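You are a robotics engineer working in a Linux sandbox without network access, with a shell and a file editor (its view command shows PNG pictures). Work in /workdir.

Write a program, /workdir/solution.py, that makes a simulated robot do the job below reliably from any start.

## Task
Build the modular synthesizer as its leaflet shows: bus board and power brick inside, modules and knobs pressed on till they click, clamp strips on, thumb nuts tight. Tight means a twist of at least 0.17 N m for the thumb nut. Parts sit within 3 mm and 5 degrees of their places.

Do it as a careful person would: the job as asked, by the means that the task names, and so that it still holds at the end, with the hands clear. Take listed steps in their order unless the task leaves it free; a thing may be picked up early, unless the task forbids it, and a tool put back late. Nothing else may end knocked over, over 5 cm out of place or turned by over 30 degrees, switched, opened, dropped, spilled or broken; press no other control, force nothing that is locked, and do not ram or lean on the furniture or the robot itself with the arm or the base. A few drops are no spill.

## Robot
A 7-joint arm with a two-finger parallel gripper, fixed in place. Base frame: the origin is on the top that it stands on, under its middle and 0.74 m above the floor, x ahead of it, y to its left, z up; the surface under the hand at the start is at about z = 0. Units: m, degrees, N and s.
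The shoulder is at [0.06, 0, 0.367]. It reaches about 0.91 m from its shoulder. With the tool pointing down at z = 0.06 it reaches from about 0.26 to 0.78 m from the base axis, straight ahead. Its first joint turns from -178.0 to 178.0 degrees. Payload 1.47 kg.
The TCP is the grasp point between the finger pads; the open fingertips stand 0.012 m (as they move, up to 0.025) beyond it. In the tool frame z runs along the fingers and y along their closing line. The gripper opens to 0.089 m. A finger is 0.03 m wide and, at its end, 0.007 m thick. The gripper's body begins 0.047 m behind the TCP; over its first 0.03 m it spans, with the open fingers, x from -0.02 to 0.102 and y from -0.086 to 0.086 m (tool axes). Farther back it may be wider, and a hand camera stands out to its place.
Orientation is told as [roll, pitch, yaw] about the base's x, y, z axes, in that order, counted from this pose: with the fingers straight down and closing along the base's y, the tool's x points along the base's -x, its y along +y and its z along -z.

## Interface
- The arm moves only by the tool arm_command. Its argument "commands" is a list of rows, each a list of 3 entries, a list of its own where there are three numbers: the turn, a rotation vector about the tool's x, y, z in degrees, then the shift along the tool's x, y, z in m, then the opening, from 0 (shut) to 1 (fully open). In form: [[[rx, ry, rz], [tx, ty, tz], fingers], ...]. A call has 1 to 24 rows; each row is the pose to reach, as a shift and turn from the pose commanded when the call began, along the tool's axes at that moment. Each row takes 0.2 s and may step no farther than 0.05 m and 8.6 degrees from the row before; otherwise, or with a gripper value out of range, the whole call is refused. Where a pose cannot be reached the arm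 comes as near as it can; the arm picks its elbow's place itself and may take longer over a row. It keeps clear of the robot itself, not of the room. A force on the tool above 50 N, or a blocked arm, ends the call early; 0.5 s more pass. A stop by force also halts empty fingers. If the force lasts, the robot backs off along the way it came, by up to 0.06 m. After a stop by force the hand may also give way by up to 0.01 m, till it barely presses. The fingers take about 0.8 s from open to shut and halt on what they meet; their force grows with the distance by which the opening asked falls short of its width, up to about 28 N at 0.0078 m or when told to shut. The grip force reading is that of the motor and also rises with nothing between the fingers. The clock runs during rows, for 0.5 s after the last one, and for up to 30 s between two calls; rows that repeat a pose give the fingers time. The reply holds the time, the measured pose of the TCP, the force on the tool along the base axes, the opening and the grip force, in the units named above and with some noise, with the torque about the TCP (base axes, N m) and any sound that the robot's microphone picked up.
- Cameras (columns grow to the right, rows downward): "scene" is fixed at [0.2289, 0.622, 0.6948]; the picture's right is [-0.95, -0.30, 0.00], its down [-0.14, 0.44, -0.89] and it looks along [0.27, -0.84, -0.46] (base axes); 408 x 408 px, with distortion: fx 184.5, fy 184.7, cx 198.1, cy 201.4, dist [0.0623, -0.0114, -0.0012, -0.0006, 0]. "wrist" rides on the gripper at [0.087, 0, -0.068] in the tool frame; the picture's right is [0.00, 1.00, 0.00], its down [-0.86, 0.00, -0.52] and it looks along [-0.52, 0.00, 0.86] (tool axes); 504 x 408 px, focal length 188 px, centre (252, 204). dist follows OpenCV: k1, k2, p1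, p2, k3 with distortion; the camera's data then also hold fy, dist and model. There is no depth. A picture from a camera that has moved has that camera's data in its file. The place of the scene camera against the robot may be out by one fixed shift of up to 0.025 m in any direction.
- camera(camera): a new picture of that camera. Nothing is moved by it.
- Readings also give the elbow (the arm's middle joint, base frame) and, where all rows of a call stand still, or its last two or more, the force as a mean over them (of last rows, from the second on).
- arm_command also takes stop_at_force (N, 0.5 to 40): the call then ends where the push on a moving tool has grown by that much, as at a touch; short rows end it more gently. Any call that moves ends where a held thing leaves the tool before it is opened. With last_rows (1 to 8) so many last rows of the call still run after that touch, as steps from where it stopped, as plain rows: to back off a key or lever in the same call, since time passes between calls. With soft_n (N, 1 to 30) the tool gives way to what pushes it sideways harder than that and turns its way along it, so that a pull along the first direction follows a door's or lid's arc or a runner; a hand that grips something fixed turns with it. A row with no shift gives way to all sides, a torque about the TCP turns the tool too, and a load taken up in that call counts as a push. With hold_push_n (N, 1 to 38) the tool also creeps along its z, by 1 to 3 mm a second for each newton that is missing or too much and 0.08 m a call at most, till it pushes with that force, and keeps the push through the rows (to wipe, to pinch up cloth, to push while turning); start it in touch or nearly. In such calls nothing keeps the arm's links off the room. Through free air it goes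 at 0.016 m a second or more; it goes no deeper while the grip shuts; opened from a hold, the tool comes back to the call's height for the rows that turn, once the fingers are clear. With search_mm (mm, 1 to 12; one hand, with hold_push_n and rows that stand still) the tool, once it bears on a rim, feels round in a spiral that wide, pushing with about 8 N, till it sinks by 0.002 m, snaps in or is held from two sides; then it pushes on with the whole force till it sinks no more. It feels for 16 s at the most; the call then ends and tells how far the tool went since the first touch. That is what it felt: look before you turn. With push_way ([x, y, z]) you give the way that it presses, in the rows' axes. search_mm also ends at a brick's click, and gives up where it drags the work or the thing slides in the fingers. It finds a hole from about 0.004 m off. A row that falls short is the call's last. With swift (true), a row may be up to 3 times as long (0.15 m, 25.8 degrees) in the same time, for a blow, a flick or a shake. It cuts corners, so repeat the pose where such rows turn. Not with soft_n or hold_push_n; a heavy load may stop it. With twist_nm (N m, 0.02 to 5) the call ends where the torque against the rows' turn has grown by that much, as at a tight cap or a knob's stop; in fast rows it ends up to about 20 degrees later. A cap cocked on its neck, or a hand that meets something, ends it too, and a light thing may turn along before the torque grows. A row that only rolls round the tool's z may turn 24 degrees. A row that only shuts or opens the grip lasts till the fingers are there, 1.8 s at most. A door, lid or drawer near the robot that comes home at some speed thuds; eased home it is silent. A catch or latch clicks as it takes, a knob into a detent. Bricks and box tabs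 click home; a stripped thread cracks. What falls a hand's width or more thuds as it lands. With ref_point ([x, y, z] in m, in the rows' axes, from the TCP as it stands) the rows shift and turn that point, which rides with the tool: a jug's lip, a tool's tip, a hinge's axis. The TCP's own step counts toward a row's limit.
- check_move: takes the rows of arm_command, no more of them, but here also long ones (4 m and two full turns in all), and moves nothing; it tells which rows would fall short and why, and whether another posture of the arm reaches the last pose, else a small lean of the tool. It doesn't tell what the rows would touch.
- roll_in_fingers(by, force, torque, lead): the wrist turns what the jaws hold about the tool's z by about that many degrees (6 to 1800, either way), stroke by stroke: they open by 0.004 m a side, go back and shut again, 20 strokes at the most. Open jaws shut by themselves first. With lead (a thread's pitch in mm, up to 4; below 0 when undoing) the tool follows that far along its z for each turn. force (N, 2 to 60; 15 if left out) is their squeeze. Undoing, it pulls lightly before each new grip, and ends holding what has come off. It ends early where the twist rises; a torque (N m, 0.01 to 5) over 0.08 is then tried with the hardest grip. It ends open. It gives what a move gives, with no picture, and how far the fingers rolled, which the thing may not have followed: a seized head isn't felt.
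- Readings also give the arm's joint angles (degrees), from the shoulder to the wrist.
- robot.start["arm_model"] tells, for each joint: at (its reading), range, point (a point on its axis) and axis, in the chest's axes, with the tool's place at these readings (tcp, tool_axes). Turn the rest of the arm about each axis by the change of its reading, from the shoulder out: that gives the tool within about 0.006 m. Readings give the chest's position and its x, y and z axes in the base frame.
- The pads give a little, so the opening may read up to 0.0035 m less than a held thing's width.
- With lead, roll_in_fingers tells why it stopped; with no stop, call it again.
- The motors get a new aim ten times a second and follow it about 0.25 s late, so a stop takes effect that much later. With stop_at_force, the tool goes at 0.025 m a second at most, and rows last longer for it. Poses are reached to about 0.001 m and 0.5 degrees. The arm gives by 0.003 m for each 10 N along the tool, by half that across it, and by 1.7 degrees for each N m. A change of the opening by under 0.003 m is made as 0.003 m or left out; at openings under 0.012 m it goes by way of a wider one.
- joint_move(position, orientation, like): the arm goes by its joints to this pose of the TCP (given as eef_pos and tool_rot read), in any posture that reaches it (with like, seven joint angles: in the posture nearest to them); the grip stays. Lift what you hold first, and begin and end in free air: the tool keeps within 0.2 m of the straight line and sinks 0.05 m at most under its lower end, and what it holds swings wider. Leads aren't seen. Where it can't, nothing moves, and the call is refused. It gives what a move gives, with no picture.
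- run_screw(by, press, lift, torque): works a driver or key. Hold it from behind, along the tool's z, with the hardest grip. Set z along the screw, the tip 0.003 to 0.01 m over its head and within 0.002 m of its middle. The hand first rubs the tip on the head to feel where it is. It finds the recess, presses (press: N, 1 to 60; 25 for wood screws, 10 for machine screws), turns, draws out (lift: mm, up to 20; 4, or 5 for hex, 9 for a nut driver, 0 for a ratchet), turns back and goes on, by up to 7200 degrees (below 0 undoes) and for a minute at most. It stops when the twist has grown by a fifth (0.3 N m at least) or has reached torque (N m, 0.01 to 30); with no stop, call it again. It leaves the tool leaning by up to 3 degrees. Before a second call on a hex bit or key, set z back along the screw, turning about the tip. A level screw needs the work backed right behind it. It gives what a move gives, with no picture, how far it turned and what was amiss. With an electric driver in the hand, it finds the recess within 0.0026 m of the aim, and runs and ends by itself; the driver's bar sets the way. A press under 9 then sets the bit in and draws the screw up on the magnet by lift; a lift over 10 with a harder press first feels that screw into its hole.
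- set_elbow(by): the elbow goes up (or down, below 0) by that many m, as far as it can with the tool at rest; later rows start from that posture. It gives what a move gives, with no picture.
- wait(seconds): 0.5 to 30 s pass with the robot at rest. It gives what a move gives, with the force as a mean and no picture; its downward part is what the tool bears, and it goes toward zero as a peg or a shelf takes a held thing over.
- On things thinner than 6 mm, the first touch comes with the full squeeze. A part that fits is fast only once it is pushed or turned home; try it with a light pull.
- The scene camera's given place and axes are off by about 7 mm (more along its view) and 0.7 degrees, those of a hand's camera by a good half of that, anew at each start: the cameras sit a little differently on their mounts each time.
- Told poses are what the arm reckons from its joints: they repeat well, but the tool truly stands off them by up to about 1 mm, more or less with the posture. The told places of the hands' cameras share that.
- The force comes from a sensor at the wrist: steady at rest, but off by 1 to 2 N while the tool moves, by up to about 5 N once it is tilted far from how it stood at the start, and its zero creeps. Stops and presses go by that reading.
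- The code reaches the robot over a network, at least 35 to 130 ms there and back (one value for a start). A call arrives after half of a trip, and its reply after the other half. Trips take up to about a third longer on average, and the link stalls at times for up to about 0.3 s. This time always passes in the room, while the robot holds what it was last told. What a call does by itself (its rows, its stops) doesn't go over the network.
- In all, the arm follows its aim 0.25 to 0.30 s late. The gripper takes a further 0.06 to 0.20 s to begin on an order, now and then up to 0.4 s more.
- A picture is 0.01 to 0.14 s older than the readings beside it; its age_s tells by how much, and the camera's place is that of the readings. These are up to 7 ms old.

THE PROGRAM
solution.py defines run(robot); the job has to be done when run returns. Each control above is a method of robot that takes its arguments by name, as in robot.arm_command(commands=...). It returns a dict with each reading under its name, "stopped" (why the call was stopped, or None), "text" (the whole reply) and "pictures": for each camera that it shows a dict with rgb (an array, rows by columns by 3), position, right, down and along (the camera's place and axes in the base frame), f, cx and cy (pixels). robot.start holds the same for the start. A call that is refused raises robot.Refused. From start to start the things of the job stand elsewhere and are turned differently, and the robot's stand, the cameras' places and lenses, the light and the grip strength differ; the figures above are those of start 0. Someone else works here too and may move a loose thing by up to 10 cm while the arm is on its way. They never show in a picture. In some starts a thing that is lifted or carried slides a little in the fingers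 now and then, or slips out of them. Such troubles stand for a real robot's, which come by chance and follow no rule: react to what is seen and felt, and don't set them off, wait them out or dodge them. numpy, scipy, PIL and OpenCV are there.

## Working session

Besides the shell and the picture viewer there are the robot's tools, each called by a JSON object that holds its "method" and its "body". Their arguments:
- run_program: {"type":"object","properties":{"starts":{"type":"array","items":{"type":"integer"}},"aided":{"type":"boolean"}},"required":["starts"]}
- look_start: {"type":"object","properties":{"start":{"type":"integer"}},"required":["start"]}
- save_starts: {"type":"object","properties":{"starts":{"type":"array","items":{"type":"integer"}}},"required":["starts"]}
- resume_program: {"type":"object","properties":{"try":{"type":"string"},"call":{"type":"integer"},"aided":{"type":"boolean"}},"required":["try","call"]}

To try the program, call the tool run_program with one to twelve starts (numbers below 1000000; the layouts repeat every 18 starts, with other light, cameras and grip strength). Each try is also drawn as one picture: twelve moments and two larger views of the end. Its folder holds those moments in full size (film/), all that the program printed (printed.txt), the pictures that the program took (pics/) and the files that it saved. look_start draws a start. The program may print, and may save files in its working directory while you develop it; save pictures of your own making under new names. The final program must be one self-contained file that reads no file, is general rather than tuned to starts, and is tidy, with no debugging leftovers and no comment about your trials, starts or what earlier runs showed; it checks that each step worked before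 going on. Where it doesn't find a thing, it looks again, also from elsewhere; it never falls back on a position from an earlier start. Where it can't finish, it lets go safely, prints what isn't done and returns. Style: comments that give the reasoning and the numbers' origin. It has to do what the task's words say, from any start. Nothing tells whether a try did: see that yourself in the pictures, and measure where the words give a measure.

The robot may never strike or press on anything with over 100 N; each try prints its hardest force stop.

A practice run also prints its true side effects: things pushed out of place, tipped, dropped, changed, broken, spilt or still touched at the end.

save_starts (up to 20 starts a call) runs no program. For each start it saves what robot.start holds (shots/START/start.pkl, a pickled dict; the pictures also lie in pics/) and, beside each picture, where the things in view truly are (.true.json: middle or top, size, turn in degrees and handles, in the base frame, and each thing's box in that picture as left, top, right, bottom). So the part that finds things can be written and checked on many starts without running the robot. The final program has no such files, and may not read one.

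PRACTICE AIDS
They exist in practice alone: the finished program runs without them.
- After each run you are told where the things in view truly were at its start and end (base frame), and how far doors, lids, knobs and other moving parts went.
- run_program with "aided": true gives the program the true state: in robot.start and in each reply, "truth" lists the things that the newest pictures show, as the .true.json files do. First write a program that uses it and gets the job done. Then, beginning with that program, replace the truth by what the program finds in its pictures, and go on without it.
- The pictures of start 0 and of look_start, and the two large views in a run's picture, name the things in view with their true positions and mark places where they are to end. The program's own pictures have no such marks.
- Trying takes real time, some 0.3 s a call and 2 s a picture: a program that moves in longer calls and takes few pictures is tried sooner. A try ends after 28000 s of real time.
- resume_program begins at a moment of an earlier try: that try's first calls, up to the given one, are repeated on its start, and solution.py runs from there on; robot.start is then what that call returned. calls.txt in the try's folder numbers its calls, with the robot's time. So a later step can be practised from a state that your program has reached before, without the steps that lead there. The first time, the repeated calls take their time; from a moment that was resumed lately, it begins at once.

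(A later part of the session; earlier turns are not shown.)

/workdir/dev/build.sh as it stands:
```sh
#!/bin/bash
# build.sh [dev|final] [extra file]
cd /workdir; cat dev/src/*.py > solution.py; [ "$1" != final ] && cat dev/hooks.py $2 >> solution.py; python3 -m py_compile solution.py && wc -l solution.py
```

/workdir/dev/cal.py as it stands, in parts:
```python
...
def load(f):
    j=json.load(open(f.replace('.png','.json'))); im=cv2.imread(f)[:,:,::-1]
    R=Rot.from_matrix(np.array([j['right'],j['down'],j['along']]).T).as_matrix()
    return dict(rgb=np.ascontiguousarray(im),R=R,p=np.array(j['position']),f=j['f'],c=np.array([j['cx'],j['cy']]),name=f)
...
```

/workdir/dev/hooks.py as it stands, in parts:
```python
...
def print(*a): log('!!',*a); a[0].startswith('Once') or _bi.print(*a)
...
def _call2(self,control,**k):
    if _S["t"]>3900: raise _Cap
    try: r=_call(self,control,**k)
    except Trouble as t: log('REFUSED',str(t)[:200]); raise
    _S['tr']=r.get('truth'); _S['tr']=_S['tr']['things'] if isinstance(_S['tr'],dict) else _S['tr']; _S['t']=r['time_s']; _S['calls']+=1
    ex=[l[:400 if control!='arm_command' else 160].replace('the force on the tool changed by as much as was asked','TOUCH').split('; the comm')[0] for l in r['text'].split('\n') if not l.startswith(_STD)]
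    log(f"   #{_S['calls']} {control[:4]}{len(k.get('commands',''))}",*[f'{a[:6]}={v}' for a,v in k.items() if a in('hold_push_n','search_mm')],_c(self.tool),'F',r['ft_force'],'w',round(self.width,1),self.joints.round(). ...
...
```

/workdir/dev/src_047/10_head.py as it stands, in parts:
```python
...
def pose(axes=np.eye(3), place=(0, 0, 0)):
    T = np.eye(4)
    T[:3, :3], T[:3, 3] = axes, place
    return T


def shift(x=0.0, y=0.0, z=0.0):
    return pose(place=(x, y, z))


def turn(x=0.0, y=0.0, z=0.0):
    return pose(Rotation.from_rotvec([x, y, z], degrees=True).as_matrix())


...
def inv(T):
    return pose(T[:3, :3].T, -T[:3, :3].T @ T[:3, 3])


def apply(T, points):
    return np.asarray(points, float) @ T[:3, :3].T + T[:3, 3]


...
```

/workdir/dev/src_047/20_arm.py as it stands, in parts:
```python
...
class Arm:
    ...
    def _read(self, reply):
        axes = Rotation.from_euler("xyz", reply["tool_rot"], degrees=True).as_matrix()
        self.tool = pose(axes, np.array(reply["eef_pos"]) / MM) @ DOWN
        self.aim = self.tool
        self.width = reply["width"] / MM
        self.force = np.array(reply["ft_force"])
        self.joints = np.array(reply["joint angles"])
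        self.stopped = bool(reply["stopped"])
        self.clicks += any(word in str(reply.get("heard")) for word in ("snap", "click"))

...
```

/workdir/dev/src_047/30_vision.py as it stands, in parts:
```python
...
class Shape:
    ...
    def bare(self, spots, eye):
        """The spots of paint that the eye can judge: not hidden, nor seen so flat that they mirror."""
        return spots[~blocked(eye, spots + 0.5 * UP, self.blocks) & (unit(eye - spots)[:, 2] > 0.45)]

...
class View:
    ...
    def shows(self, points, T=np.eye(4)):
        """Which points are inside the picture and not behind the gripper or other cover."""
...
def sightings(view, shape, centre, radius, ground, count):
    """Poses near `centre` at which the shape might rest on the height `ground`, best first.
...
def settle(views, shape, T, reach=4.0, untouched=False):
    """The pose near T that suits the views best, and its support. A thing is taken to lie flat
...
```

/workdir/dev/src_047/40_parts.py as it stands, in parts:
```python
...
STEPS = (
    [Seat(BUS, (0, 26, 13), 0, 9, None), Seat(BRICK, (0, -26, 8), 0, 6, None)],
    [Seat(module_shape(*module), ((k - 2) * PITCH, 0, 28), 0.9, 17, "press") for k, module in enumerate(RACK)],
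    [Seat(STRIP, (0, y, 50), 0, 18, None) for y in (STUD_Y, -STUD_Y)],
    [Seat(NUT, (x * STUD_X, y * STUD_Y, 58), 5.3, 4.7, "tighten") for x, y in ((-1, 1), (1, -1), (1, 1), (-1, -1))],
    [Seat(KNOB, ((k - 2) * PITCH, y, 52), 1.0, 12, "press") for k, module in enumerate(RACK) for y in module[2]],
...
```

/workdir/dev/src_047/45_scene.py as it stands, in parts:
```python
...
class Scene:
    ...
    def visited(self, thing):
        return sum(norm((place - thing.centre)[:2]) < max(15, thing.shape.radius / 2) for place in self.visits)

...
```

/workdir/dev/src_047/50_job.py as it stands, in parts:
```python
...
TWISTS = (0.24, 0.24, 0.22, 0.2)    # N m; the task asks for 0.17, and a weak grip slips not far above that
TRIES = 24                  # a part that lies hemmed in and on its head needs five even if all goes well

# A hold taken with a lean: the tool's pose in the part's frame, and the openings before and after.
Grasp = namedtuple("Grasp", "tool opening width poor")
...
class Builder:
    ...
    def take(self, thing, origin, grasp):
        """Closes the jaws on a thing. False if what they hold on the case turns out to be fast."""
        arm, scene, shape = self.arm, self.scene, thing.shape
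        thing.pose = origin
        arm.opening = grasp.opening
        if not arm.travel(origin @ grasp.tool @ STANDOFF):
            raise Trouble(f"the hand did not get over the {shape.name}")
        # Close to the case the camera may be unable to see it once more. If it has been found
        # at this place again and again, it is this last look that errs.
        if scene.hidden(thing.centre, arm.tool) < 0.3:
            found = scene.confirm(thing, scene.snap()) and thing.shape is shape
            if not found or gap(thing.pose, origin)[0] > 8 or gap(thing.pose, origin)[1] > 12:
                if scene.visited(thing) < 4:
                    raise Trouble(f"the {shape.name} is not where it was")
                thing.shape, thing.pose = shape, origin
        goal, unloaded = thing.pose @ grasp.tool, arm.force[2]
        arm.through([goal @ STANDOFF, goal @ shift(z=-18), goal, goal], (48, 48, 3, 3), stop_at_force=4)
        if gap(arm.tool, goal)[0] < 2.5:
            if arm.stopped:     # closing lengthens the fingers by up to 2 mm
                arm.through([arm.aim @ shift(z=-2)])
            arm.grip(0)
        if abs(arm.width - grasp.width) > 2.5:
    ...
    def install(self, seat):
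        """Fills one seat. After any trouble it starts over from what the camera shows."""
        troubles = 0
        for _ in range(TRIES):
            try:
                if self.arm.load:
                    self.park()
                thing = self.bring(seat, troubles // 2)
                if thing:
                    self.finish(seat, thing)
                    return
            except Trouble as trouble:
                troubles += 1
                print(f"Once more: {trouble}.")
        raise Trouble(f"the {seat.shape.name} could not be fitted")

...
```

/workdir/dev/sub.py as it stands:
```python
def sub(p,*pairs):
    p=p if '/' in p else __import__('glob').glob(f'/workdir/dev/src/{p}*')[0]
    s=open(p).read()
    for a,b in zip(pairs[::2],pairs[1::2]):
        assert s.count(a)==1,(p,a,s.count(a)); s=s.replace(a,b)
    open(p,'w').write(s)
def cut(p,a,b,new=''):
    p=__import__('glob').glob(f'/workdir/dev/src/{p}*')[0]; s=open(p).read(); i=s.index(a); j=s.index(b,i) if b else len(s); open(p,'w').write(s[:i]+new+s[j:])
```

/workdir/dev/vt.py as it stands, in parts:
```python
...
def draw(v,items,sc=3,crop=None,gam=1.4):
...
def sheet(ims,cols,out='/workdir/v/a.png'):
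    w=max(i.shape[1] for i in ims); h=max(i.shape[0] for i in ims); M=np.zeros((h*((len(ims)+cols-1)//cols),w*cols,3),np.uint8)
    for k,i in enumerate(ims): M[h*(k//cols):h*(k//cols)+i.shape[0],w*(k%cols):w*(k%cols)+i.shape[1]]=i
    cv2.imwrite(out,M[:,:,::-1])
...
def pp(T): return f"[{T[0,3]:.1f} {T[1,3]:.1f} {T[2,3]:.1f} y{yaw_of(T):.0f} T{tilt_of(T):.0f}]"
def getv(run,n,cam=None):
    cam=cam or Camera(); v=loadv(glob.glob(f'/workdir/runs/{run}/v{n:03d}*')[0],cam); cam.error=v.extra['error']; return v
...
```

```bash
cd /workdir && awk '$1>=375 && $1<=410' runs/047_start175/log.txt | cut -c1-250; echo; grep -n -B6 -A5 -i "above 50\|50 N" runs/047_start180/log.txt | cut -c1-260 | head -40; echo; grep -n -B22 -A14 "did not click" runs/047_start181/log.txt | cut -c1-200
```

```text
 380.5    #165 arm_5 [-138.4 198.2 116.3 y177.8 T30.0] F [0.5, -0.6, -0.5] w 27.2 [-44  29  -5 135 -13 -14  12] 
 383.8    #166 arm_10 [-138.4 198.9 54.5 y177.8 T29.9] F [0.4, -0.7, 0.0] w 27.2 [-43  40  -7 131 -11 -21  12] 
 383.8    #167 v41 locate
 383.8 confirm whi True 40 [0.82, 0.86] [-220.6 200.9 -0.8 y-0.4] moved [3.  0.1]
 383.8 take whi tool on part [0.0 0.0 51.9 y90.0] open 20 tool [486.9 -460.5 51.9 y-135.6]
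 392.1    #168 arm_14 [-220.2 200.6 112.4 y89.8] F [0.4, -0.4, 0.1] w 20.4 [-38  46 -12  87  12  48  81] 
 394.1    #169 arm_6 [-220.2 201.4 83.1 y89.7] F [0.1, -0.5, 0.0] w 20.4 [-38  50 -12  86  13  45  81] 
 394.1    #170 v42 take
 394.1 confirm whi True 41 [0.71, 0.89] [-220.9 200.5 -0.8 y-0.2] moved [0.5 0.2]
 401.6    #171 arm_9 [-221.0 200.8 51.4 y89.7] F [0.3, -0.5, -0.1] w 20.4 [-38  54 -11  85  14  43  80] 
 403.0    #172 arm_2 [-221.0 200.8 51.5 y89.7] F [0.1, -0.3, 0.3] w 10.0 [-38  54 -11  85  14  43  80] 
 404.5    #173 arm_14 [-186.5 147.7 139.6 y89.8] F [0.3, -0.5, -0.1] w 0.0 [-30  38 -14  97  12  46  86] stopped in row 4: the held thing left the tool
 405.9    #174 arm_4 [-186.7 148.2 139.4 y89.7] F [0.2, -0.4, -0.2] w 0.0 [-30  38 -14  97  12  47  86] 
 405.9 !! Once more: the white module slipped out of the fingers.
 409.9    #175 arm_16 [-177.4 190.0 177.3 y179.0] F [0.2, -0.5, -0.2] w 0.0 [-47  32   1  99  -1  49   0] 
 409.9    #176 v43 locate
 409.9 confirm whi False  [0.12] [-214.0 189.7 -0.8 y-0.3] moved [0. 0.]
 409.9 note whi0.50[-209.7 276.8 1.2 y90.7 T10.4]

661-1128.5 case True 0.75 [473.0 -161.9 0.4 y134.6]
662-1128.5 sits knob True 0.92 [-0.0 -1.0 -0.0 y-0.0]
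663-1134.1    #454 arm_23 [-80.9 -32.5 109.7 y-150.3 T0.4] F [-0.8, 0.2, -0.2] w 25.2 [-17  31  -5 114   4  35  -9] 
664-1135.5    #455 arm_2 [-80.9 -32.5 109.7 y-150.3 T0.4] F [-0.8, 0.2, -0.2] w 0.0 [-17  31  -5 114   4  35  -9] 
665-1137.8    #456 arm_8 [-81.1 -33.3 94.0 y-149.8 T0.4] F [-1.0, 0.2, 0.2] w 0.0 [-18  33  -4 114   5  33 -10] stopped in row 8: TOUCH
666-1137.8 lowered True off [ 0.11  0.27 -0.26]
667:1139.0    #457 arm_7 hold_p=15 [-82.4 -33.5 92.7 y-149.8] F [-1.4, 0.6, 0.9] w 0.0 [-18  33  -4 114   5  33 -10] heard: snap | stops so far: 1, the hardest at 50 N | stopped in row 3: the force on the tool passed its limit at 50 N (the readings are from af
668:1140.0    #458 arm_1 [-83.0 -33.1 132.9 y-149.8 T0.4] F [-1.0, -0.1, -0.4] w 0.0 [-17  28  -5 114   4  38  -9] stops so far: 1, the hardest at 50 N
669-1140.0 === done knob [-81. -33.  52.] real 1776 cpu 100
670-1140.0 === install knob [-81.  33.  52.] real 1776 cpu 100
671:1144.4    #459 arm_18 [226.1 11.9 109.4 y-50.3 T0.7] F [-1.3, 0.2, -0.6] w 0.0 [-11 -10  11 174   6  16 -90] stops so far: 1, the hardest at 50 N
672:1146.0    #460 arm_4 [225.7 11.6 91.1 y-50.4] F [-0.8, 0.0, -0.2] w 0.0 [-12  -4  11 174   5  10 -90] stops so far: 1, the hardest at 50 N
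673-1146.0    #461 v90 locate
674-1146.0 confirm kno True 9 [0.97, 0.97] [257.2 -28.8 2.9 y-134.6] moved [2.1 0. ]
675-1146.0 take kno tool on part [1.4 -0.0 31.7 y-0.0 T10.0] open 30 tool [314.3 41.9 35.7 y14.6 T10.0]
676:1149.7    #462 arm_13 [254.3 -35.2 113.3 y-120.0 T10.0] F [-0.9, 0.0, -0.2] w 29.9 [-16  -4  26 162   1  31  -5] stops so far: 1, the hardest at 50 N
677:1152.4    #463 arm_8 [254.4 -35.0 66.1 y-119.9 T10.0] F [-0.8, 0.1, -0.3] w 29.9 [-15  10  22 161 -15  20   7] stops so far: 1, the hardest at 50 N
678-1152.4    #464 v91 take
679-1152.4 confirm kno True 90 [0.55, 0.82] [257.9 -28.2 2.9 y-120.0] moved [1. 0.]
680:1155.5    #465 arm_10 [257.4 -29.4 34.2 y-119.8 T9.9] F [-1.0, 0.4, -0.3] w 29.9 [-12  18  15 160 -28  14  16] stops so far: 1, the hardest at 50 N
681:1157.2    #466 arm_2 [257.4 -29.4 34.2 y-119.8 T9.9] F [-1.0, 0.3, -0.1] w 19.0 [-12  18  15 160 -28  14  16] stops so far: 1, the hardest at 50 N
682:1160.6    #467 arm_14 [-81.3 32.6 118.6 y-90.1 T9.8] F [-1.1, 0.0, -0.9] w 19.0 [-40  29  15 115 -25  43 -52] stops so far: 1, the hardest at 50 N
683-1160.6    #468 v92 aim_at
684-1160.6 load knob [0.81, 0.94] [ 0.2  -0.32  0.05] [ 0.    0.12 -0.03]
685-1160.6 case True 0.78 [473.9 -162.0 0.0 y134.6]
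686:1165.0    #469 arm_17 [-81.7 32.1 84.4 y-90.2 T10.4] F [-1.1, -0.3, -0.1] w 19.0 [-38  34  13 114 -28  39 -49] stops so far: 1, the hardest at 50 N | stopped in row 16: TOUCH
687-1165.0 lowered True off [-0.19 -0.3   0.  ]
688:1166.2    #470 arm_2 [-81.6 32.1 84.3 y-90.2 T10.4] F [-0.9, -0.1, -0.7] w 25.2 [-38  34  13 114 -28  39 -49] stops so far: 1, the hardest at 50 N
689:1167.2    #471 arm_2 [-81.3 26.2 116.0 y-90.1 T10.1] F [-0.8, -0.1, -0.6] w 25.2 [-39  30  14 114 -25  43 -51] stops so far: 1, the hardest at 50 N
690-1167.2    #472 v93 bring
691-1167.2 case True 0.76 [473.9 -161.8 0.1 y134.6]
692-1167.2 sits knob True 0.87 [-0.0 0.2 -0.0 y-0.0]
693:1171.0    #473 arm_14 [-80.9 33.3 109.0 y-164.8 T0.4] F [-1.0, 0.0, -0.6] w 25.2 [-34  28   5 120  -4  33   5] stops so far: 1, the hardest at 50 N
694:1172.5    #474 arm_2 [-80.9 33.1 109.0 y-164.8 T0.4] F [-1.0, 0.1, -0.6] w 0.0 [-34  28   5 120  -4  33   5] stops so far: 1, the hardest at 50 N
695:1174.7    #475 arm_8 [-81.6 33.0 94.2 y-164.8 T0.4] F [-1.3, 0.2, 0.3] w 0.0 [-33  30   5 119  -4  31   5] stops so far: 1, the hardest at 50 N | stopped in row 8: TOUCH
696-1174.7 lowered True off [ 0.33 -0.26 -0.06]
697:1176.7    #476 arm_7 hold_p=15 [-81.9 33.0 93.9 y-164.9 T0.4] F [-7.3, 2.7, 14.6] w 0.0 [-33  30   5 119  -4  31   5] stops so far: 1, the hardest at 50 N
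698:1178.7    #477 arm_7 hold_p=23 [-82.0 33.0 93.8 y-164.9] F [-10.7, 4.5, 22.9] w 0.0 [-33  30   5 119  -4  31   5] stops so far: 1, the hardest at 50 N
699:1180.8    #478 arm_7 hold_p=30 [-81.9 33.0 93.6 y-164.8] F [-12.9, 6.6, 30.9] w 0.0 [-33  30   5 119  -4  31   5] stops so far: 1, the hardest at 50 N
700:1182.9    #479 arm_7 hold_p=38 [-81.6 33.1 92.7 y-164.9] F [-16.7, 7.6, 36.2] w 0.0 [-33  30   5 119  -4  31   5] heard: snap | stops so far: 1, the hardest at 50 N

692-1156.0    #482 v89 aim_at
693-1156.0 load knob [0.7, 0.83] [-0.44  0.01 -0.15] [-0.01  0.09  0.  ]
694-1156.0 case True 0.78 [472.2 -164.2 0.4 y135.0]
695-1159.8    #483 arm_18 [-40.8 31.5 90.7 y-90.2 T0.3] F [0.1, -0.2, 0.7] w 19.5 [-17  26  -9 128   8  27 -78] stopped in row 14: TOUCH
696-1159.8 lowered True off [1.   0.69 7.89]
697-1165.9    #484 arm_4 hold_p=8 search=4 [-39.9 33.5 82.1 y-89.9 T0.6] F [0.0, -0.2, 2.2] w 19.5 [-18  27  -8 129   8  25 -78] the tool went since the first touch: [-0.0019, -0.0006, -0.0087] | stop
698-1167.1    #485 arm_2 [-39.9 33.5 82.0 y-89.9 T0.6] F [0.1, -0.1, 0.6] w 25.0 [-18  27  -8 129   8  25 -78] 
699-1168.2    #486 arm_2 [-39.6 33.4 114.0 y-89.9 T0.6] F [0.0, -0.2, 0.3] w 25.0 [-17  22 -10 129   7  29 -77] 
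700-1168.2    #487 v90 bring
701-1168.2 case True 0.79 [472.2 -164.3 0.5 y135.0]
702-1168.2 sits knob True 0.94 [0.4 0.0 -0.0 y-0.0 T0.3]
703-1170.0    #488 arm_2 [-39.5 33.3 113.9 y-89.9 T0.5] F [0.1, -0.2, 0.2] w 0.0 [-17  22 -10 129   7  29 -77] 
704-1172.3    #489 arm_9 [-41.3 32.9 93.5 y-89.9] F [0.2, -0.4, 1.0] w 0.0 [-18  25  -9 128   8  27 -78] stopped in row 9: TOUCH
705-1172.3 lowered True off [ 0.6  -0.38 -0.75]
706-1174.4    #490 arm_7 hold_p=15 [-41.8 32.7 93.2 y-90.0] F [-5.4, 1.9, 15.5] w 0.0 [-18  25  -9 128   8  27 -78] 
707-1176.4    #491 arm_7 hold_p=23 [-42.5 32.6 93.1 y-90.0] F [-8.4, 3.5, 24.2] w 0.0 [-18  26  -9 128   8  28 -78] 
708-1178.4    #492 arm_7 hold_p=30 [-42.7 32.8 92.7 y-90.0] F [-9.3, 4.7, 30.2] w 0.0 [-18  26  -8 128   8  27 -78] 
709-1180.4    #493 arm_7 hold_p=38 [-42.8 32.7 92.6 y-90.0] F [-13.0, 6.6, 39.1] w 0.0 [-18  26  -8 128   8  27 -78] 
710-1181.7    #494 arm_3 [-42.9 32.6 92.4 y-90.0] F [-13.1, 6.8, 39.1] w 0.0 [-18  26  -8 128   8  27 -78] 
711-1182.9    #495 arm_3 [-42.9 32.6 92.4 y-90.0] F [-14.0, 7.3, 41.5] w 0.0 [-18  26  -8 128   8  27 -78] 
712-1184.1    #496 arm_3 [-42.9 32.6 92.4 y-90.0] F [-15.0, 7.8, 43.7] w 0.0 [-18  26  -8 128   8  27 -78] 
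713-1185.1    #497 arm_1 [-40.4 33.3 111.6 y-89.9] F [0.4, -0.4, 0.6] w 0.0 [-18  22  -9 128   7  30 -77] 
714:1185.1 !! Once more: the knob did not click.
715-1188.2    #498 arm_12 [-7.3 52.5 224.8 y-162.5 T0.4] F [0.4, -0.3, 0.4] w 0.0 [ -8   2 -21 133   1  45  -2] 
716-1188.2    #499 v91 locate
717-1188.2 confirm kno False  [0.96] [-40.1 33.8 52.3 y-89.9 T0.5] moved [0. 0.]
718-1188.2 note kno0.99[-40.4 33.4 51.6 y-135.0]
719-1195.2    #500 arm_8 [-27.8 44.1 155.8 y-162.4 T29.9] F [0.2, -0.9, 0.5] w 0.0 [-13  35 -18  98   9  78  -7] 
720-1195.2    #501 v92 locate
721-1195.2 confirm kno True 91 [0.86, 0.95] [-39.0 33.9 49.5 y-135.0] moved [2.5 0. ]
722-1195.2 take kno tool on part [-1.4 0.0 31.7 y-0.0 T10.0] open 30 tool [475.0 -216.8 81.7 y45.0 T10.0]
723-1201.0    #502 arm_16 [-39.0 41.0 112.6 y-90.1 T10.2] F [0.6, -0.3, 0.5] w 30.1 [-31  21   0 131  21  28 -94] 
724-1201.0    #503 v93 take
725-1201.0 confirm kno True 92 [0.25, 0.92] [-40.7 34.8 49.5 y-90.0] moved [1.9 0. ]
726-1206.0    #504 arm_10 [-41.3 36.1 82.0 y-90.1 T10.2] F [0.4, -0.2, 0.3] w 30.1 [-31  26   2 130  23  23 -96] 
727-1207.4    #505 arm_2 [-40.9 36.1 81.8 y-90.0 T10.2] F [-0.7, 0.9, 0.4] w 19.5 [-31  26   2 130  23  23 -96] 
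728-1208.6    #506 arm_3 [-40.6 36.1 84.8 y-90.1 T10.2] F [0.1, 0.2, 0.0] w 19.5 [-31  26   2 130  23  23 -96] 
```

```bash
cd /workdir && sed -n 728,765p runs/047_start181/log.txt | cut -c1-170; echo; awk '$1>1200' runs/047_start175/log.txt | grep "confirm.*True\|take whi\|!!" | cut -c1-170 | head -24; cat dev/d5.py; cat > dev/m1.py <<'EOF'
exec(open('/workdir/dev/vt.py').read())
run='047_start175'; S=STEPS[1][4].shape; Tm=S.lies[1]; ims=[]
for n in (43,44,67,72,73,76,77,109):
    v=getv(run,n); C=v.extra['case']; T0=C@shift(-240.3,206.8,15.5)@turn(z=5.3)
    best=max((settle([v],Tm,T0@t) for t in (turn(y=79),turn(y=-79))),key=lambda r:r[1]); T=best[0]
    print(n,round(best[1],2),pp(inv(C)@T),'whole',v.shows(Tm.samples[:,0],T).mean(), [ (c,len(s)) for c,s in [(c,Tm.bare(sp[v.shows(sp,T)],apply(inv(T),v.pose[:3,3]))) for c,sp in Tm.paints]])
    ims.append(draw(v,[(Tm,T)],2,(400,400)))
sheet(ims,4)
EOF
python3 dev/m1.py
```

```text
1208.6    #506 arm_3 [-40.6 36.1 84.8 y-90.1 T10.2] F [0.1, 0.2, 0.0] w 19.5 [-31  26   2 130  23  23 -96] 
1209.4    #507 arm_1 [-40.7 36.2 81.7 y-90.1 T10.2] F [0.0, 0.0, 0.6] w 19.5 [-31  26   2 130  23  23 -96] 
1210.9    #508 arm_4 [-41.0 34.2 119.9 y-89.7 T9.9] F [0.4, -0.2, 0.2] w 19.5 [-30  20   0 130  20  29 -92] 
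1210.9    #509 v94 aim_at
1210.9 load knob [0.54, 0.79] [ 0.2   0.   -1.38] [-0.06  0.27 -0.01]
1210.9 case True 0.77 [471.7 -164.4 0.6 y135.0]
1214.6    #510 arm_18 [-41.1 33.6 90.5 y-89.7 T9.8] F [0.2, -0.3, 0.8] w 19.5 [-31  25   1 130  22  25 -94] stopped in row 14: TOUCH
1214.6 lowered True off [ 0.65 -0.01  6.53]
1221.4    #511 arm_4 hold_p=8 search=4 [-40.6 36.2 81.9 y-90.3 T9.9] F [0.4, 0.4, 2.0] w 19.5 [-32  26   2 130  22  23 -95] the tool went since the first touch: [-0.0023,
1222.7    #512 arm_2 [-40.7 36.2 81.8 y-90.3 T9.9] F [0.4, -0.2, 0.4] w 25.0 [-32  26   2 130  22  23 -95] 
1223.7    #513 arm_2 [-40.8 42.1 113.3 y-90.3 T9.9] F [0.2, -0.5, 0.3] w 25.0 [-31  21   1 131  21  27 -94] 
1223.7    #514 v95 bring
1223.7 case True 0.76 [472.1 -164.3 0.4 y135.1]
1223.7 sits knob True 0.94 [0.0 0.4 -0.0 y-0.0 T0.4]
1228.1    #515 arm_17 [-40.5 32.7 108.9 y-165.0 T0.4] F [0.5, -0.4, 0.4] w 25.0 [ -7  24 -20 128  16  30  -9] 
1229.5    #516 arm_2 [-40.5 32.7 108.9 y-164.9 T0.4] F [0.5, -0.4, 0.3] w 0.0 [ -7  24 -20 128  16  30  -9] 
1231.8    #517 arm_8 [-41.2 32.6 93.9 y-164.9 T0.4] F [0.1, -0.1, 0.9] w 0.0 [ -8  26 -19 128  17  28 -10] stopped in row 8: TOUCH
1231.8 lowered True off [ 0.68 -0.14 -0.33]
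1233.9    #518 arm_7 hold_p=15 [-41.3 32.6 93.6 y-165.0 T0.4] F [-4.4, 1.7, 14.0] w 0.0 [ -8  26 -18 128  17  28 -10] 
1235.9    #519 arm_7 hold_p=23 [-41.4 32.6 93.5 y-165.1] F [-8.2, 3.7, 23.1] w 0.0 [ -8  26 -18 128  17  28 -10] 
1237.9    #520 arm_7 hold_p=30 [-41.7 32.6 93.3 y-165.1] F [-10.7, 5.1, 30.0] w 0.0 [ -8  26 -18 128  17  28 -10] 
1239.9    #521 arm_7 hold_p=38 [-41.4 32.5 92.4 y-165.1] F [-14.6, 8.1, 38.4] w 0.0 [ -8  27 -18 127  18  29 -10] heard: snap
1240.9    #522 arm_1 [-40.1 33.4 116.5 y-165.0] F [0.1, -0.3, 0.2] w 0.0 [ -6  23 -20 128  15  31  -8] 
1240.9 === done knob [-41.  33.  52.] real 1959 cpu 90
1240.9 === install knob [  0. -33.  52.] real 1959 cpu 90
1244.5    #523 arm_14 [207.5 28.1 111.4 y-88.4 T0.4] F [0.3, -0.6, 0.2] w 0.0 [  0 -11 -11 174  -7  16 -51] 
1246.4    #524 arm_5 [207.4 29.0 87.0 y-88.6 T0.4] F [0.2, -0.4, 0.5] w 0.0 [  2  -2 -12 173  -2   8 -54] 
1246.4    #525 v96 locate
1246.4 confirm kno True 9 [0.91, 0.98] [214.8 -27.8 2.9 y-135.1] moved [1.7 0. ]
1246.4 take kno tool on part [0.0 -0.0 29.5 y-0.0] open 30 tool [339.7 7.1 33.5 y-29.9]
1249.8    #526 arm_13 [214.8 -29.3 112.0 y-165.1 T0.4] F [0.2, -0.4, 0.6] w 30.1 [ -3  -5   5 167   1  18  31] 
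1252.5    #527 arm_8 [214.7 -28.0 64.5 y-165.0] F [0.1, -0.4, 0.7] w 30.1 [ -2   9   2 166  -5   5  35] 
1252.5    #528 v97 take
1252.5 confirm kno True 96 [0.35, 0.93] [216.1 -27.5 2.9 y-165.0] moved [1.3 0. ]
1255.5    #529 arm_9 [215.6 -27.9 32.3 y-165.0 T0.4] F [0.1, -0.4, 0.4] w 30.1 [  1  19  -1 164  -6  -3  36] 
1256.9    #530 arm_2 [215.7 -27.9 32.2 y-165.0 T0.4] F [0.1, -0.4, 0.7] w 19.2 [  1  19  -1 164  -6  -3  36] 
1261.2    #531 arm_18 [0.6 -32.8 117.0 y-90.2] F [0.2, -0.1, 0.5] w 19.2 [-23  20   5 131  -3  29 -61] 
1261.2    #532 v98 aim_at

1449.3 confirm whi True 128 [0.52, 0.61] [82.0 0.6 30.2 y179.8 T5.1] moved [4.3 1.5]
1449.3 take whi tool on part [0.0 -0.0 52.0 y-0.0] open 32 tool [414.7 -109.2 82.3 y-45.4 T5.0]
1455.3 confirm whi True 144 [0.6, 0.5] [82.2 0.6 29.4 y179.5 T4.4] moved [0.9 2.1]
1466.6 !! Once more: the fingers did not get hold of the white module.
1741.5 confirm whi True 158 [0.45, 0.61] [82.2 0.7 30.2 y179.7 T5.6] moved [4.7 0.8]
1741.5 take whi tool on part [0.0 -0.0 52.0 y-0.0] open 32 tool [414.9 -109.5 82.3 y-45.4 T5.5]
1747.9 confirm whi True 176 [0.5, 0.58] [80.7 0.3 29.0 y179.8] moved [2.  5.5]
1759.5 !! Once more: the fingers did not get hold of the white module.
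2025.7 confirm whi True 190 [0.47, 0.63] [81.8 0.4 30.1 y179.7 T4.5] moved [4.5 1.1]
2025.7 take whi tool on part [-0.0 0.0 52.0 y180.0] open 32 tool [415.1 -108.6 82.3 y134.6 T4.4]
2037.8 confirm whi True 207 [0.51, 0.55] [81.7 0.1 29.1 y-179.3] moved [1.  4.5]
2049.3 !! Once more: the fingers did not get hold of the white module.
2437.4 confirm whi True 219 [0.49, 0.6] [82.2 0.7 30.2 y179.8 T4.6] moved [4.6 1.4]
2437.4 take whi tool on part [-0.0 0.0 52.0 y180.0] open 32 tool [414.8 -108.7 82.4 y134.6 T4.5]
2451.0 confirm whi True 242 [0.51, 0.56] [81.8 0.3 29.2 y-179.6] moved [1.1 4.6]
2463.9 !! Once more: the fingers did not get hold of the white module.
2757.8 confirm whi True 253 [0.66, 0.53] [82.1 -0.2 30.0 y179.8 T3.5] moved [3.6 5.3]
2757.8 take whi tool on part [-0.0 -1.4 54.1 y90.0 T10.0] open 20 tool [418.4 -105.9 84.4 y44.2 T8.7]
2768.2 confirm whi True 272 [0.53, 0.45] [81.8 -0.2 29.4 y179.9 T2.4] moved [0.7 1.3]
2780.8 !! Once more: the fingers did not get hold of the white module.
3263.8 !! Once more: no white module is to be found.
3509.8 confirm whi True 323 [0.46, 0.6] [81.7 0.6 30.0 y179.8 T4.5] moved [4.8 0.9]
3509.8 take whi tool on part [-1.4 0.0 54.2 y-0.0 T10.0] open 32 tool [414.1 -108.1 84.4 y-46.0 T8.3]
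3517.2 confirm whi True 339 [0.54, 0.63] [80.5 0.3 29.5 y179.8] moved [1.3 4.4]
# d5.py run x y z n0 n1 [max]: crops round a case-frame place in the nearest views of that range
exec(open('/workdir/dev/vt.py').read())
run=sys.argv[1].replace('_','_start'); q=np.array(sys.argv[2:5],float); ims=[]; L=[]
for n in range(int(sys.argv[5]),int(sys.argv[6])+1):
    v=getv(run,n); p=apply(v.extra['case'],q); d=norm(p-v.pose[:3,3])
    if v.shows(p[None])[0] and not blocked(apply(inv(v.extra['case']),v.pose[:3,3]),q[None]+3*UP,CASE.blocks)[0]: L.append((d,n,v,p))
for d,n,v,p in sorted(sorted(L,key=lambda x:x[0])[:int(sys.argv[7]) if len(sys.argv)>7 else 10],key=lambda x:x[1]):
    u=v.project(p); im=cv2.resize((255*(v.image/255)**(1/1.4)).astype(np.uint8),None,fx=d/55,fy=d/55,interpolation=cv2.INTER_CUBIC)
    im=cv2.getRectSubPix(im,(260,260),tuple(map(float,u*d/55))); cv2.putText(im,f'{n} {v.tag} {d:.0f}',(2,14),0,0.5,(255,0,0)); ims.append(im)
sheet(ims,5)
43 0.62 [-240.7 207.1 13.1 y-13 T80] whole 1.0 [('grey', 0)]
44 0.73 [-240.5 206.2 15.4 y-172 T78] whole 0.8525641025641025 [('grey', 0)]
67 0.8 [-241.5 207.0 13.1 y171 T78] whole 0.9807692307692307 [('grey', 0)]
72 0.67 [-240.5 206.5 15.1 y-1 T78] whole 1.0 [('grey', 0)]
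73 0.4 [-240.2 206.4 15.7 y3 T78] whole 0.782051282051282 [('grey', 8)]
76 0.71 [-242.6 205.9 13.4 y-8 T73] whole 1.0 [('grey', 0)]
77 0.57 [-240.3 206.4 15.7 y5 T79] whole 0.7660256410256411 [('grey', 8)]
109 0.73 [-240.2 206.5 15.8 y6 T80] whole 1.0 [('grey', 0)]
```

View /workdir/v/a.png

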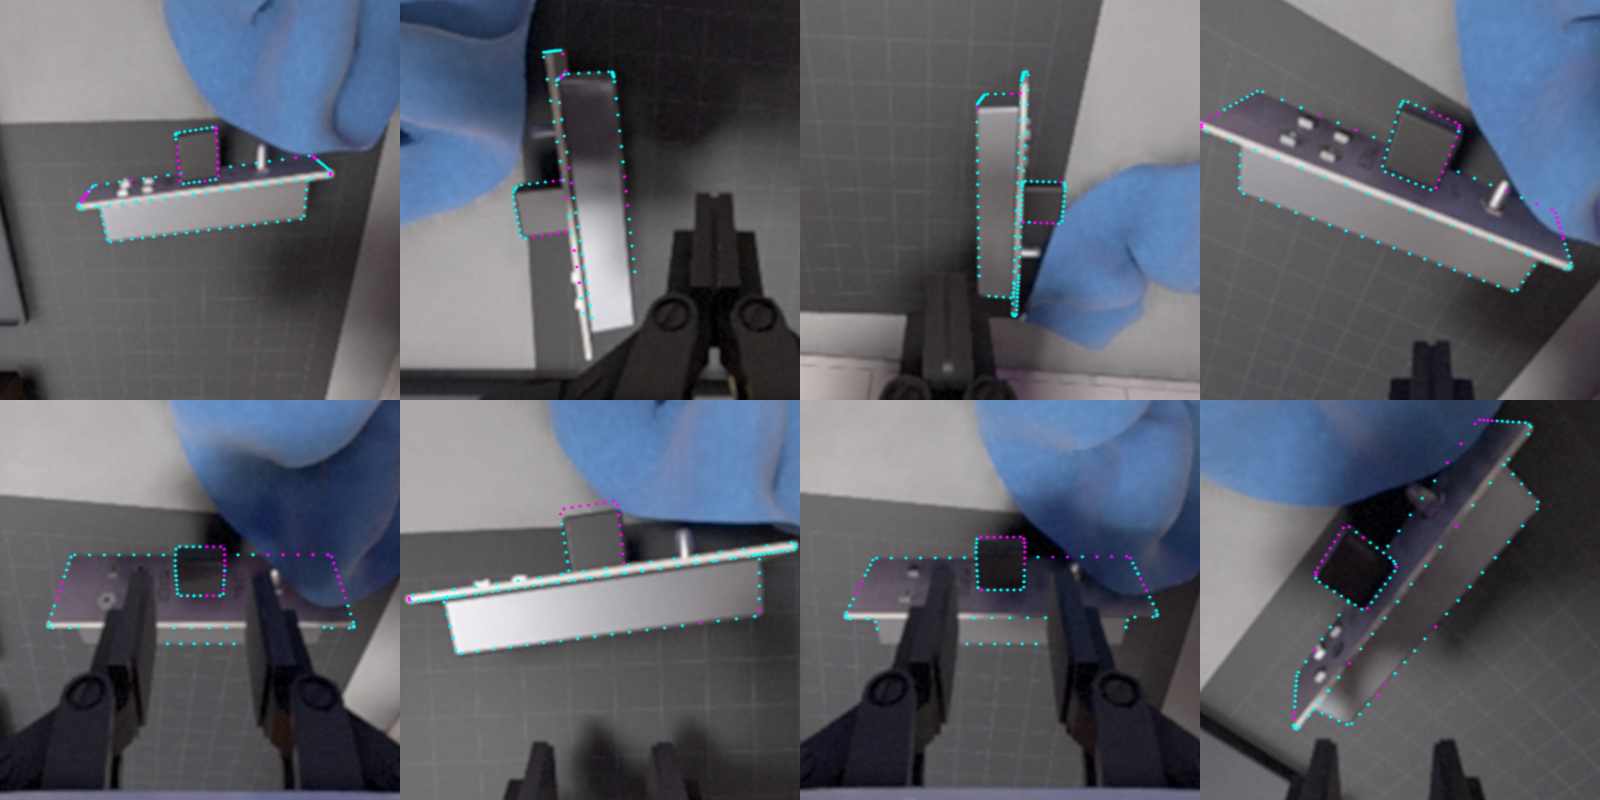

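```bash
cd /workdir && python3 - <<'EOF'
exec(open('dev/sub.py').read())
sub('50',
'''        # Close to the case the camera may be unable to see it once more. If it has been found
        # at this place again and again, it is this last look that errs.
''',
'''        # Close to the case the camera may be unable to see it once more. If it has been found at this place
        # again and again, it is this last look that errs. A tumbled part shows too little from here to be ruled out.
''',
'''                if scene.visited(thing) < 4:
''',
'''                if scene.visited(thing) < 4 and (found or not shape.tilts):
''',
'''needs five even if all goes well
''',
'''needs five even if all goes well
PATIENCE = 1800             # s for one part: time to search the whole bench five times
''',
'''        troubles = 0
        for _ in range(TRIES):
            try:
''',
'''        troubles, began = 0, self.arm.time
        for _ in range(TRIES):
            if self.arm.time - began > PATIENCE:
                break
            try:
''')
sub('20',
'''        self.aim = self.tool
        self.width''',
'''        self.aim = self.tool
        self.time = reply["time_s"]
        self.width''')
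EOF
cat dev/mkres.py; python3 -c "
import pickle;d=pickle.load(open('shots/0/start.pkl','rb'));print(d['time_s'])"; for r in runs/047_start*; do echo $r $(stat -c %y $r/v001* | cut -c12-19) $(stat -c %y $r/log.txt | cut -c12-19) $(grep "=== done" $r/log.txt | tail -1 | grep -o "real.*"); done
```

```text
# mkres.py run n [count] : harness that resumes after view n of that run and installs the next seat(s)
exec(open('/workdir/dev/vt.py').read())
run,n=sys.argv[1].replace('_','_start'),int(sys.argv[2]); count=int(sys.argv[3]) if len(sys.argv)>3 else 1
v=getv(run,n); x=v.extra
import re
call=[re.search(r'#(\d+) ',l).group(1) for l in open(f'/workdir/runs/{run}/log.txt') if f' v{n} ' in l][0]; print(run,'call',call)
open('/tmp/res.py','w').write(f'''
def run(robot):
    B=Builder(robot); sc=B.scene; by={{s.shape.name:s.shape for s in SEATS}}
    sc.camera.error=np.array({x['error'].tolist()}); sc.bench=np.array({x['case'].tolist()}); sc.case=Thing(CASE,sc.bench); sc.set_built([SEATS[k] for k in {x['built']}])
    B.arm.opening=B.arm.width if B.arm.width>1 else 0; sc.snap(); todo=[s for s in SEATS if s not in sc.built]; sc.upset.add(todo[0].shape)
    try:
        sc.survey(list(dict.fromkeys(s.shape for s in todo)),NEAR_BY)
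        for n,T in {[(n,T.tolist()) for n,T in x['loose']]}:
            if by[n] is todo[0].shape and not any(t.shape.part is by[n] for t in sc.loose): sc.lose(Thing(by[n],np.array(T)))
        for seat in todo[:{count}]: B.install(seat)
    except BaseException: log(_tb.format_exc())
    B.retire()
''')
0.0
runs/047_start170 04:53:30 05:26:39 real 1985 cpu 84
runs/047_start171 04:53:29 05:27:17 real 2024 cpu 114
runs/047_start172 04:53:06 05:25:08 real 1916 cpu 87
runs/047_start173 04:54:10 05:29:45 real 2131 cpu 106
runs/047_start174 04:53:28 05:27:46 real 2053 cpu 91
runs/047_start175 04:53:07 06:18:24 real 464 cpu 59
runs/047_start176 04:54:10 05:28:15 real 2041 cpu 86
runs/047_start177 04:54:09 05:27:25 real 1991 cpu 93
runs/047_start178 04:53:07 05:27:38 real 2068 cpu 109
runs/047_start179 04:53:06 05:27:47 real 2075 cpu 108
runs/047_start180 04:53:31 05:29:23 real 2150 cpu 107
runs/047_start181 04:54:05 05:30:28 real 2179 cpu 96
```

```bash
cd /workdir && cat > dev/m2.py <<'EOF'
exec(open('/workdir/dev/vt.py').read())
run='047_start175'; S=STEPS[1][4].shape; Tm=S.lies[1]
for n,c in ((43,(-214,190)),(44,(-210,277)),(51,(-250,150))):
    v=getv(run,n); C=v.extra['case']; centre=apply(C,(*c,22)); t0=time.time()
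    print(n,[round(float(settle([v],Tm,C@shift(-240.5,206.5,15.5)@turn(z=y)@turn(y=s*79))[1]),2) for y in (0,180) for s in (1,-1)])
    for level in (2.0,):
        for T in sightings(v,Tm,centre,160,level,3):
            U,s=settle([v],Tm,T); print('   ',pp(inv(C)@T),'->',pp(inv(C)@U),round(float(s),2))
    print(time.time()-t0)
EOF
python3 dev/m2.py; awk '$1>=430 && $1<=500' runs/047_start175/log.txt | grep "arm_\|overview" | cut -c1-90; grep -B4 "is not where" runs/047_start17[79]/log.txt | cut -c1-160
```

```text
43 [0.32, 0.52, 0.52, 0.32]
    [-94.9 85.5 30.6 y94 T125] -> [-90.0 82.7 27.2 y86 T132] 0.56
    [-94.1 84.6 9.4 y-91 T30] -> [-90.3 70.6 0.9 y87 T0] 0.46
    [-215.3 39.8 30.6 y179 T125] -> [-211.8 34.9 21.5 y-168 T125] 0.55
    [-258.6 206.5 17.0 y6 T79] -> [-256.5 206.0 14.4 y-133 T82] 0.45
    [-243.8 226.6 16.9 y4 T79] -> [-243.8 227.8 20.3 y-163 T83] 0.56
    [-284.6 154.0 30.4 y-171 T125] -> [-283.0 156.2 35.5 y-171 T134] 0.44
    [-261.9 159.3 30.4 y179 T125] -> [-262.4 158.4 29.7 y-179 T125] 0.42
    [-90.6 112.6 17.2 y-89 T79] -> [-90.1 92.3 1.8 y-89 T0] 0.35
    [-125.4 63.6 30.6 y91 T125] -> [-125.5 66.6 31.2 y95 T141] 0.43
    [-149.0 45.2 17.3 y1 T79] -> [-131.8 52.7 7.9 y179 T0] 0.29
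    [-270.7 171.5 19.8 y4 T20] -> [-267.1 165.9 20.0 y180 T0] 0.43
    [-162.1 39.0 9.5 y2 T30] -> [-162.4 29.6 -5.2 y180 T0] 0.43
    [-157.7 41.7 30.6 y179 T125] -> [-161.5 43.0 37.8 y177 T131] 0.4
3.0374770164489746
44 [0.47, 0.53, 0.52, 0.47]
    [-245.6 225.3 17.0 y7 T79] -> [-244.4 224.1 16.3 y-17 T83] 0.46
    [-285.3 233.1 16.9 y5 T79] -> [-263.7 234.3 -1.7 y-175 T0] 0.35
    [-263.9 245.1 16.9 y5 T79] -> [-263.8 245.5 16.3 y50 T83] 0.38
    [-259.8 198.3 17.0 y3 T79] -> [-264.0 198.9 3.5 y-127 T84] 0.46
    [-142.6 312.9 30.1 y89 T125] -> [-142.4 313.8 27.8 y85 T119] 0.32
    [-227.6 313.5 30.1 y89 T125] -> [-227.1 314.2 30.9 y87 T123] 0.31
    [-233.9 318.2 8.9 y-91 T30] -> [-235.2 320.8 7.3 y-87 T24] 0.31
    [-258.3 233.2 19.7 y-2 T20] -> [-259.3 225.6 24.5 y176 T0] 0.27
    [-164.9 320.8 16.8 y-95 T79] -> [-162.8 316.2 22.5 y-11 T90] 0.34
    [-257.6 276.9 19.6 y-2 T20] -> [-258.8 277.7 21.7 y177 T21] 0.42
    [-251.9 220.5 9.1 y-2 T30] -> [-262.1 221.8 7.0 y180 T0] 0.34
    [-259.9 238.0 19.7 y-2 T20] -> [-258.0 237.3 18.9 y-180 T19] 0.41
    [-172.1 331.0 8.9 y-93 T30] -> [-172.8 320.8 7.0 y86 T0] 0.22
3.7462167739868164
51 [0.0, 0.0, 0.0, 0.0]
    [-366.7 47.3 17.3 y-15 T79] -> [-363.9 47.5 26.3 y-150 T96] 0.33
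    [-383.4 61.9 17.3 y-4 T79] -> [-405.4 64.8 1.0 y177 T0] 0.17
    [-373.0 49.4 30.6 y-180 T125] -> [-389.5 42.4 -2.7 y177 T0] 0.28
    [-171.3 11.3 30.7 y-171 T125] -> [-168.7 15.6 28.9 y-179 T123] 0.59
    [-366.7 41.0 14.6 y-21 T55] -> [-358.5 37.3 18.0 y9 T69] 0.41
    [-172.3 10.3 17.4 y3 T79] -> [-148.8 7.1 -6.7 y-177 T0] 0.12
    [-391.9 105.7 17.2 y4 T79] -> [-395.9 104.8 3.0 y5 T53] 0.25
    [-381.3 59.8 14.6 y-5 T55] -> [-385.9 60.6 16.5 y-11 T53] 0.2
    [-357.2 31.7 30.6 y123 T125] -> [-349.6 12.0 -4.5 y-72 T0] 0.15
    [-152.5 26.0 30.7 y175 T125] -> [-151.9 29.7 27.5 y-179 T127] 0.41
    [-348.9 25.4 14.6 y-46 T55] -> [-349.9 33.1 12.2 y-16 T53] 0.37
    [-345.8 32.8 30.6 y92 T125] -> [-347.3 49.8 -2.7 y-91 T0] 0.45
1.9184191226959229
 442.2    #180 arm_19 [-267.3 -46.9 224.8 y-176.7] F [0.1, -0.5, -0.1] w 0.0 [-27  63   2 
 442.2    #181 v45 overview
 450.5    #182 arm_20 [-1.4 -196.9 225.0 y-90.7] F [0.5, -0.6, -0.2] w 0.0 [-24  24  24 10
 450.5    #183 v46 overview
 459.1    #184 arm_22 [313.1 -47.4 223.1 y-176.9] F [0.4, -0.5, -0.1] w 0.0 [ -6 -44  32 1
 459.1    #185 v47 overview
 467.6    #186 arm_20 [1.3 23.5 224.3 y-96.2] F [0.2, -0.2, -0.1] w 0.0 [-25   2   1 133  
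 467.6    #187 v48 overview
 479.9    #188 arm_6 [3.8 172.7 223.7 y-100.4 T0.3] F [0.4, -0.5, -0.1] w 0.0 [-34  -4 -10
 479.9    #189 v49 overview
 485.8    #190 arm_9 [-251.9 173.4 223.7 y-87.5] F [0.2, -0.7, 0.1] w 0.0 [-41  44  -5  71
 485.8    #191 v50 overview
 492.1    #192 arm_12 [-205.2 -167.6 214.7 y-87.8 T15.1] F [0.1, -0.8, 0.1] w 0.0 [-15  42
 492.1    #193 v51 overview
 499.0    #194 arm_15 [250.4 -197.9 224.4 y-96.5] F [0.4, -0.4, -0.1] w 0.0 [ 14  -3   8 1
 499.0    #195 v52 overview
runs/047_start177/log.txt- 275.7    #131 arm_6 [-344.3 -134.8 115.9 y-178.7 T40.9] F [-0.3, 0.2, 0.1] w 32.0 [-10  71 -20  59 -16  19  49] 
runs/047_start177/log.txt- 277.5    #132 arm_5 [-344.0 -134.8 91.6 y-178.7 T40.9] F [0.1, 0.5, 0.6] w 32.0 [-10  75 -21  56 -16  18  50] 
runs/047_start177/log.txt- 277.5    #133 v38 take
runs/047_start177/log.txt- 277.5 confirm whi True 37 [0.36, 0.95] [-367.5 -136.9 2.8 y0.5] moved [11.9  3.3]
runs/047_start177/log.txt: 277.5 !! Once more: the white module is not where it was.
--
runs/047_start179/log.txt- 157.9    #72 arm_15 [-298.8 17.8 116.7 y-90.0 T9.7] F [0.2, -0.1, 0.2] w 20.0 [-43  71  20  44 -10  66 -77] 
runs/047_start179/log.txt- 159.8    #73 arm_5 [-297.9 18.0 90.2 y-90.0 T9.9] F [0.5, 0.0, 0.3] w 20.0 [-43  73  20  45 -10  62 -78] 
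runs/047_start179/log.txt- 159.8    #74 v24 take
runs/047_start179/log.txt- 159.8 confirm blu False 23 [0.91, 0.0] [-297.9 10.7 3.8 y0.1] moved [0. 0.]
runs/047_start179/log.txt: 159.8 !! Once more: the blue module is not where it was.
```

```bash
cd /workdir && python3 dev/mkres.py 047_175 43 1 && sed -i 's/_S\["t"\]>3900/_S["t"]>1500/' dev/hooks.py && dev/build.sh dev /tmp/res.py; sed -i 's/_S\["t"\]>1500/_S["t"]>3900/' dev/hooks.py
```

```text
047_start175 call 176
2045 solution.py
```

{"method": "resume_program", "body": {"try": "047_start175", "call": 176}}

```text
start 175: the program ran to its end; ended at 838 s after 108 calls; force stops 0; side effects: none; picture: runs/048_start175/film.png
truly, at the start (base frame, m): synthesizer case middle [0.474, -0.163, 0.034], turned 135.0 degrees; bus board middle [0.678, 0.009, 0.015], turned -47.0 degrees; power brick middle [0.737, -0.225, 0.013], turned 62.0 degrees; clamp strip middle [0.6, -0.05, 0.022], turned 133.0 degrees; clamp strip middle [0.566, -0.082, 0.022], turned 133.0 degrees; red oscillator module middle [0.776, -0.28, 0.026], turned 135.0 degrees; blue filter module middle [0.676, -0.38, 0.026], turned 135.0 degrees; yellow envelope module middle [0.622, -0.327, 0.026], turned 135.0 degrees; white mixer module middle [0.83, -0.334, 0.026], turned 135.0 degrees; green delay module middle [0.73, -0.434, 0.026], turned 135.0 degrees; thumb nut middle [0.296, -0.039, 0.011], turned 128.0 degrees; thumb nut middle [0.265, 0.0, 0.011], turned 128.0 degrees; thumb nut middle [0.235, 0.04, 0.011], turned 128.0 degrees; thumb nut middle [0.204, 0.079, 0.011], turned 128.0 degrees; encoder knob middle [0.383, 0.028, 0.013], turned 128.0 degrees; encoder knob middle [0.352, 0.068, 0.013], turned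 128.0 degrees
truly, at the end (base frame, m): synthesizer case middle [0.474, -0.163, 0.034], turned 135.0 degrees; clamp strip middle [0.6, -0.05, 0.022], turned 133.0 degrees; clamp strip middle [0.566, -0.082, 0.022], turned 133.0 degrees; red oscillator module middle [0.532, -0.22, 0.05], turned 135.0 degrees; blue filter module middle [0.503, -0.191, 0.05], turned 135.0 degrees; yellow envelope module middle [0.474, -0.163, 0.05], turned 135.0 degrees; white mixer module middle [0.416, -0.105, 0.05], turned 135.0 degrees; green delay module middle [0.445, -0.134, 0.05], turned 135.0 degrees; thumb nut middle [0.296, -0.039, 0.011], turned 128.0 degrees; thumb nut middle [0.265, 0.0, 0.011], turned 128.0 degrees; thumb nut middle [0.235, 0.04, 0.011], turned 128.0 degrees; thumb nut middle [0.204, 0.079, 0.011], turned 128.0 degrees; encoder knob middle [0.383, 0.028, 0.013], turned 128.0 degrees; encoder knob middle [0.352, 0.068, 0.013], turned 128.0 degrees; encoder knob middle [0.309, 0.034, 0.013], turned 128.0 degrees; encoder knob middle [0.321, 0.107, 0.013], turned 128.0 degrees
```

```bash
cd /workdir && grep "confirm.*True\|take whi\|!!\|sits\|snap\|=== \|lowered\|Error" runs/048_start175/log.txt | cut -c1-170; dev/build.sh final && cp -r dev/src dev/src_049 && cp solution.py dev/final_049.py && awk 'length>130' solution.py | wc -l; grep -n "open(\|pickle\|truth\|log(" solution.py; python3 -m pyflakes solution.py 2>&1 | head
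```

```text
 432.3 === install white module [81.  0. 28.] real 382 cpu 14
 737.8 confirm whi/side/ True 30 [0.82, 0.6] [-240.5 206.7 16.3 y6.5 T79.9] moved [  2.5 177.9]
 737.8 take whi/side/ tool on part [20.0 -0.0 46.5 y180.0 T79.0] open 32 tool [529.3 -505.9 45.0 y-39.8 T0.9]
 771.6 lowered True off [ 0.26 -0.92 -0.97]
 798.0 confirm whi True 37 [0.91, 0.85] [-140.8 154.9 -0.7 y-90.5] moved [2.7 0.1]
 798.0 take whi tool on part [-0.0 -0.0 51.9 y-90.0] open 20 tool [463.3 -371.6 51.9 y-45.7]
 807.7 confirm whi True 38 [0.81, 0.89] [-140.7 154.8 -0.7 y-90.4] moved [0.2 0.1]
 826.0 lowered True off [-0.04  0.37  0.2 ]
 828.3 sits white module True 0.83 [0.3 -0.3 1.1 y-0.0 T0.3]
 832.2 lowered True off [-0.03 -0.62  0.35]
 836.3    #106 arm_7 hold_p=23 [81.0 0.3 96.0 y-89.7] F [-7.5, 1.9, 20.4] w 0.0 [-55  15  34 148 -25  21 -43] heard: snap
 837.1 === done white module [81.  0. 28.] real 945 cpu 241
1953 solution.py
0
python3.13: No module named pyflakes
```

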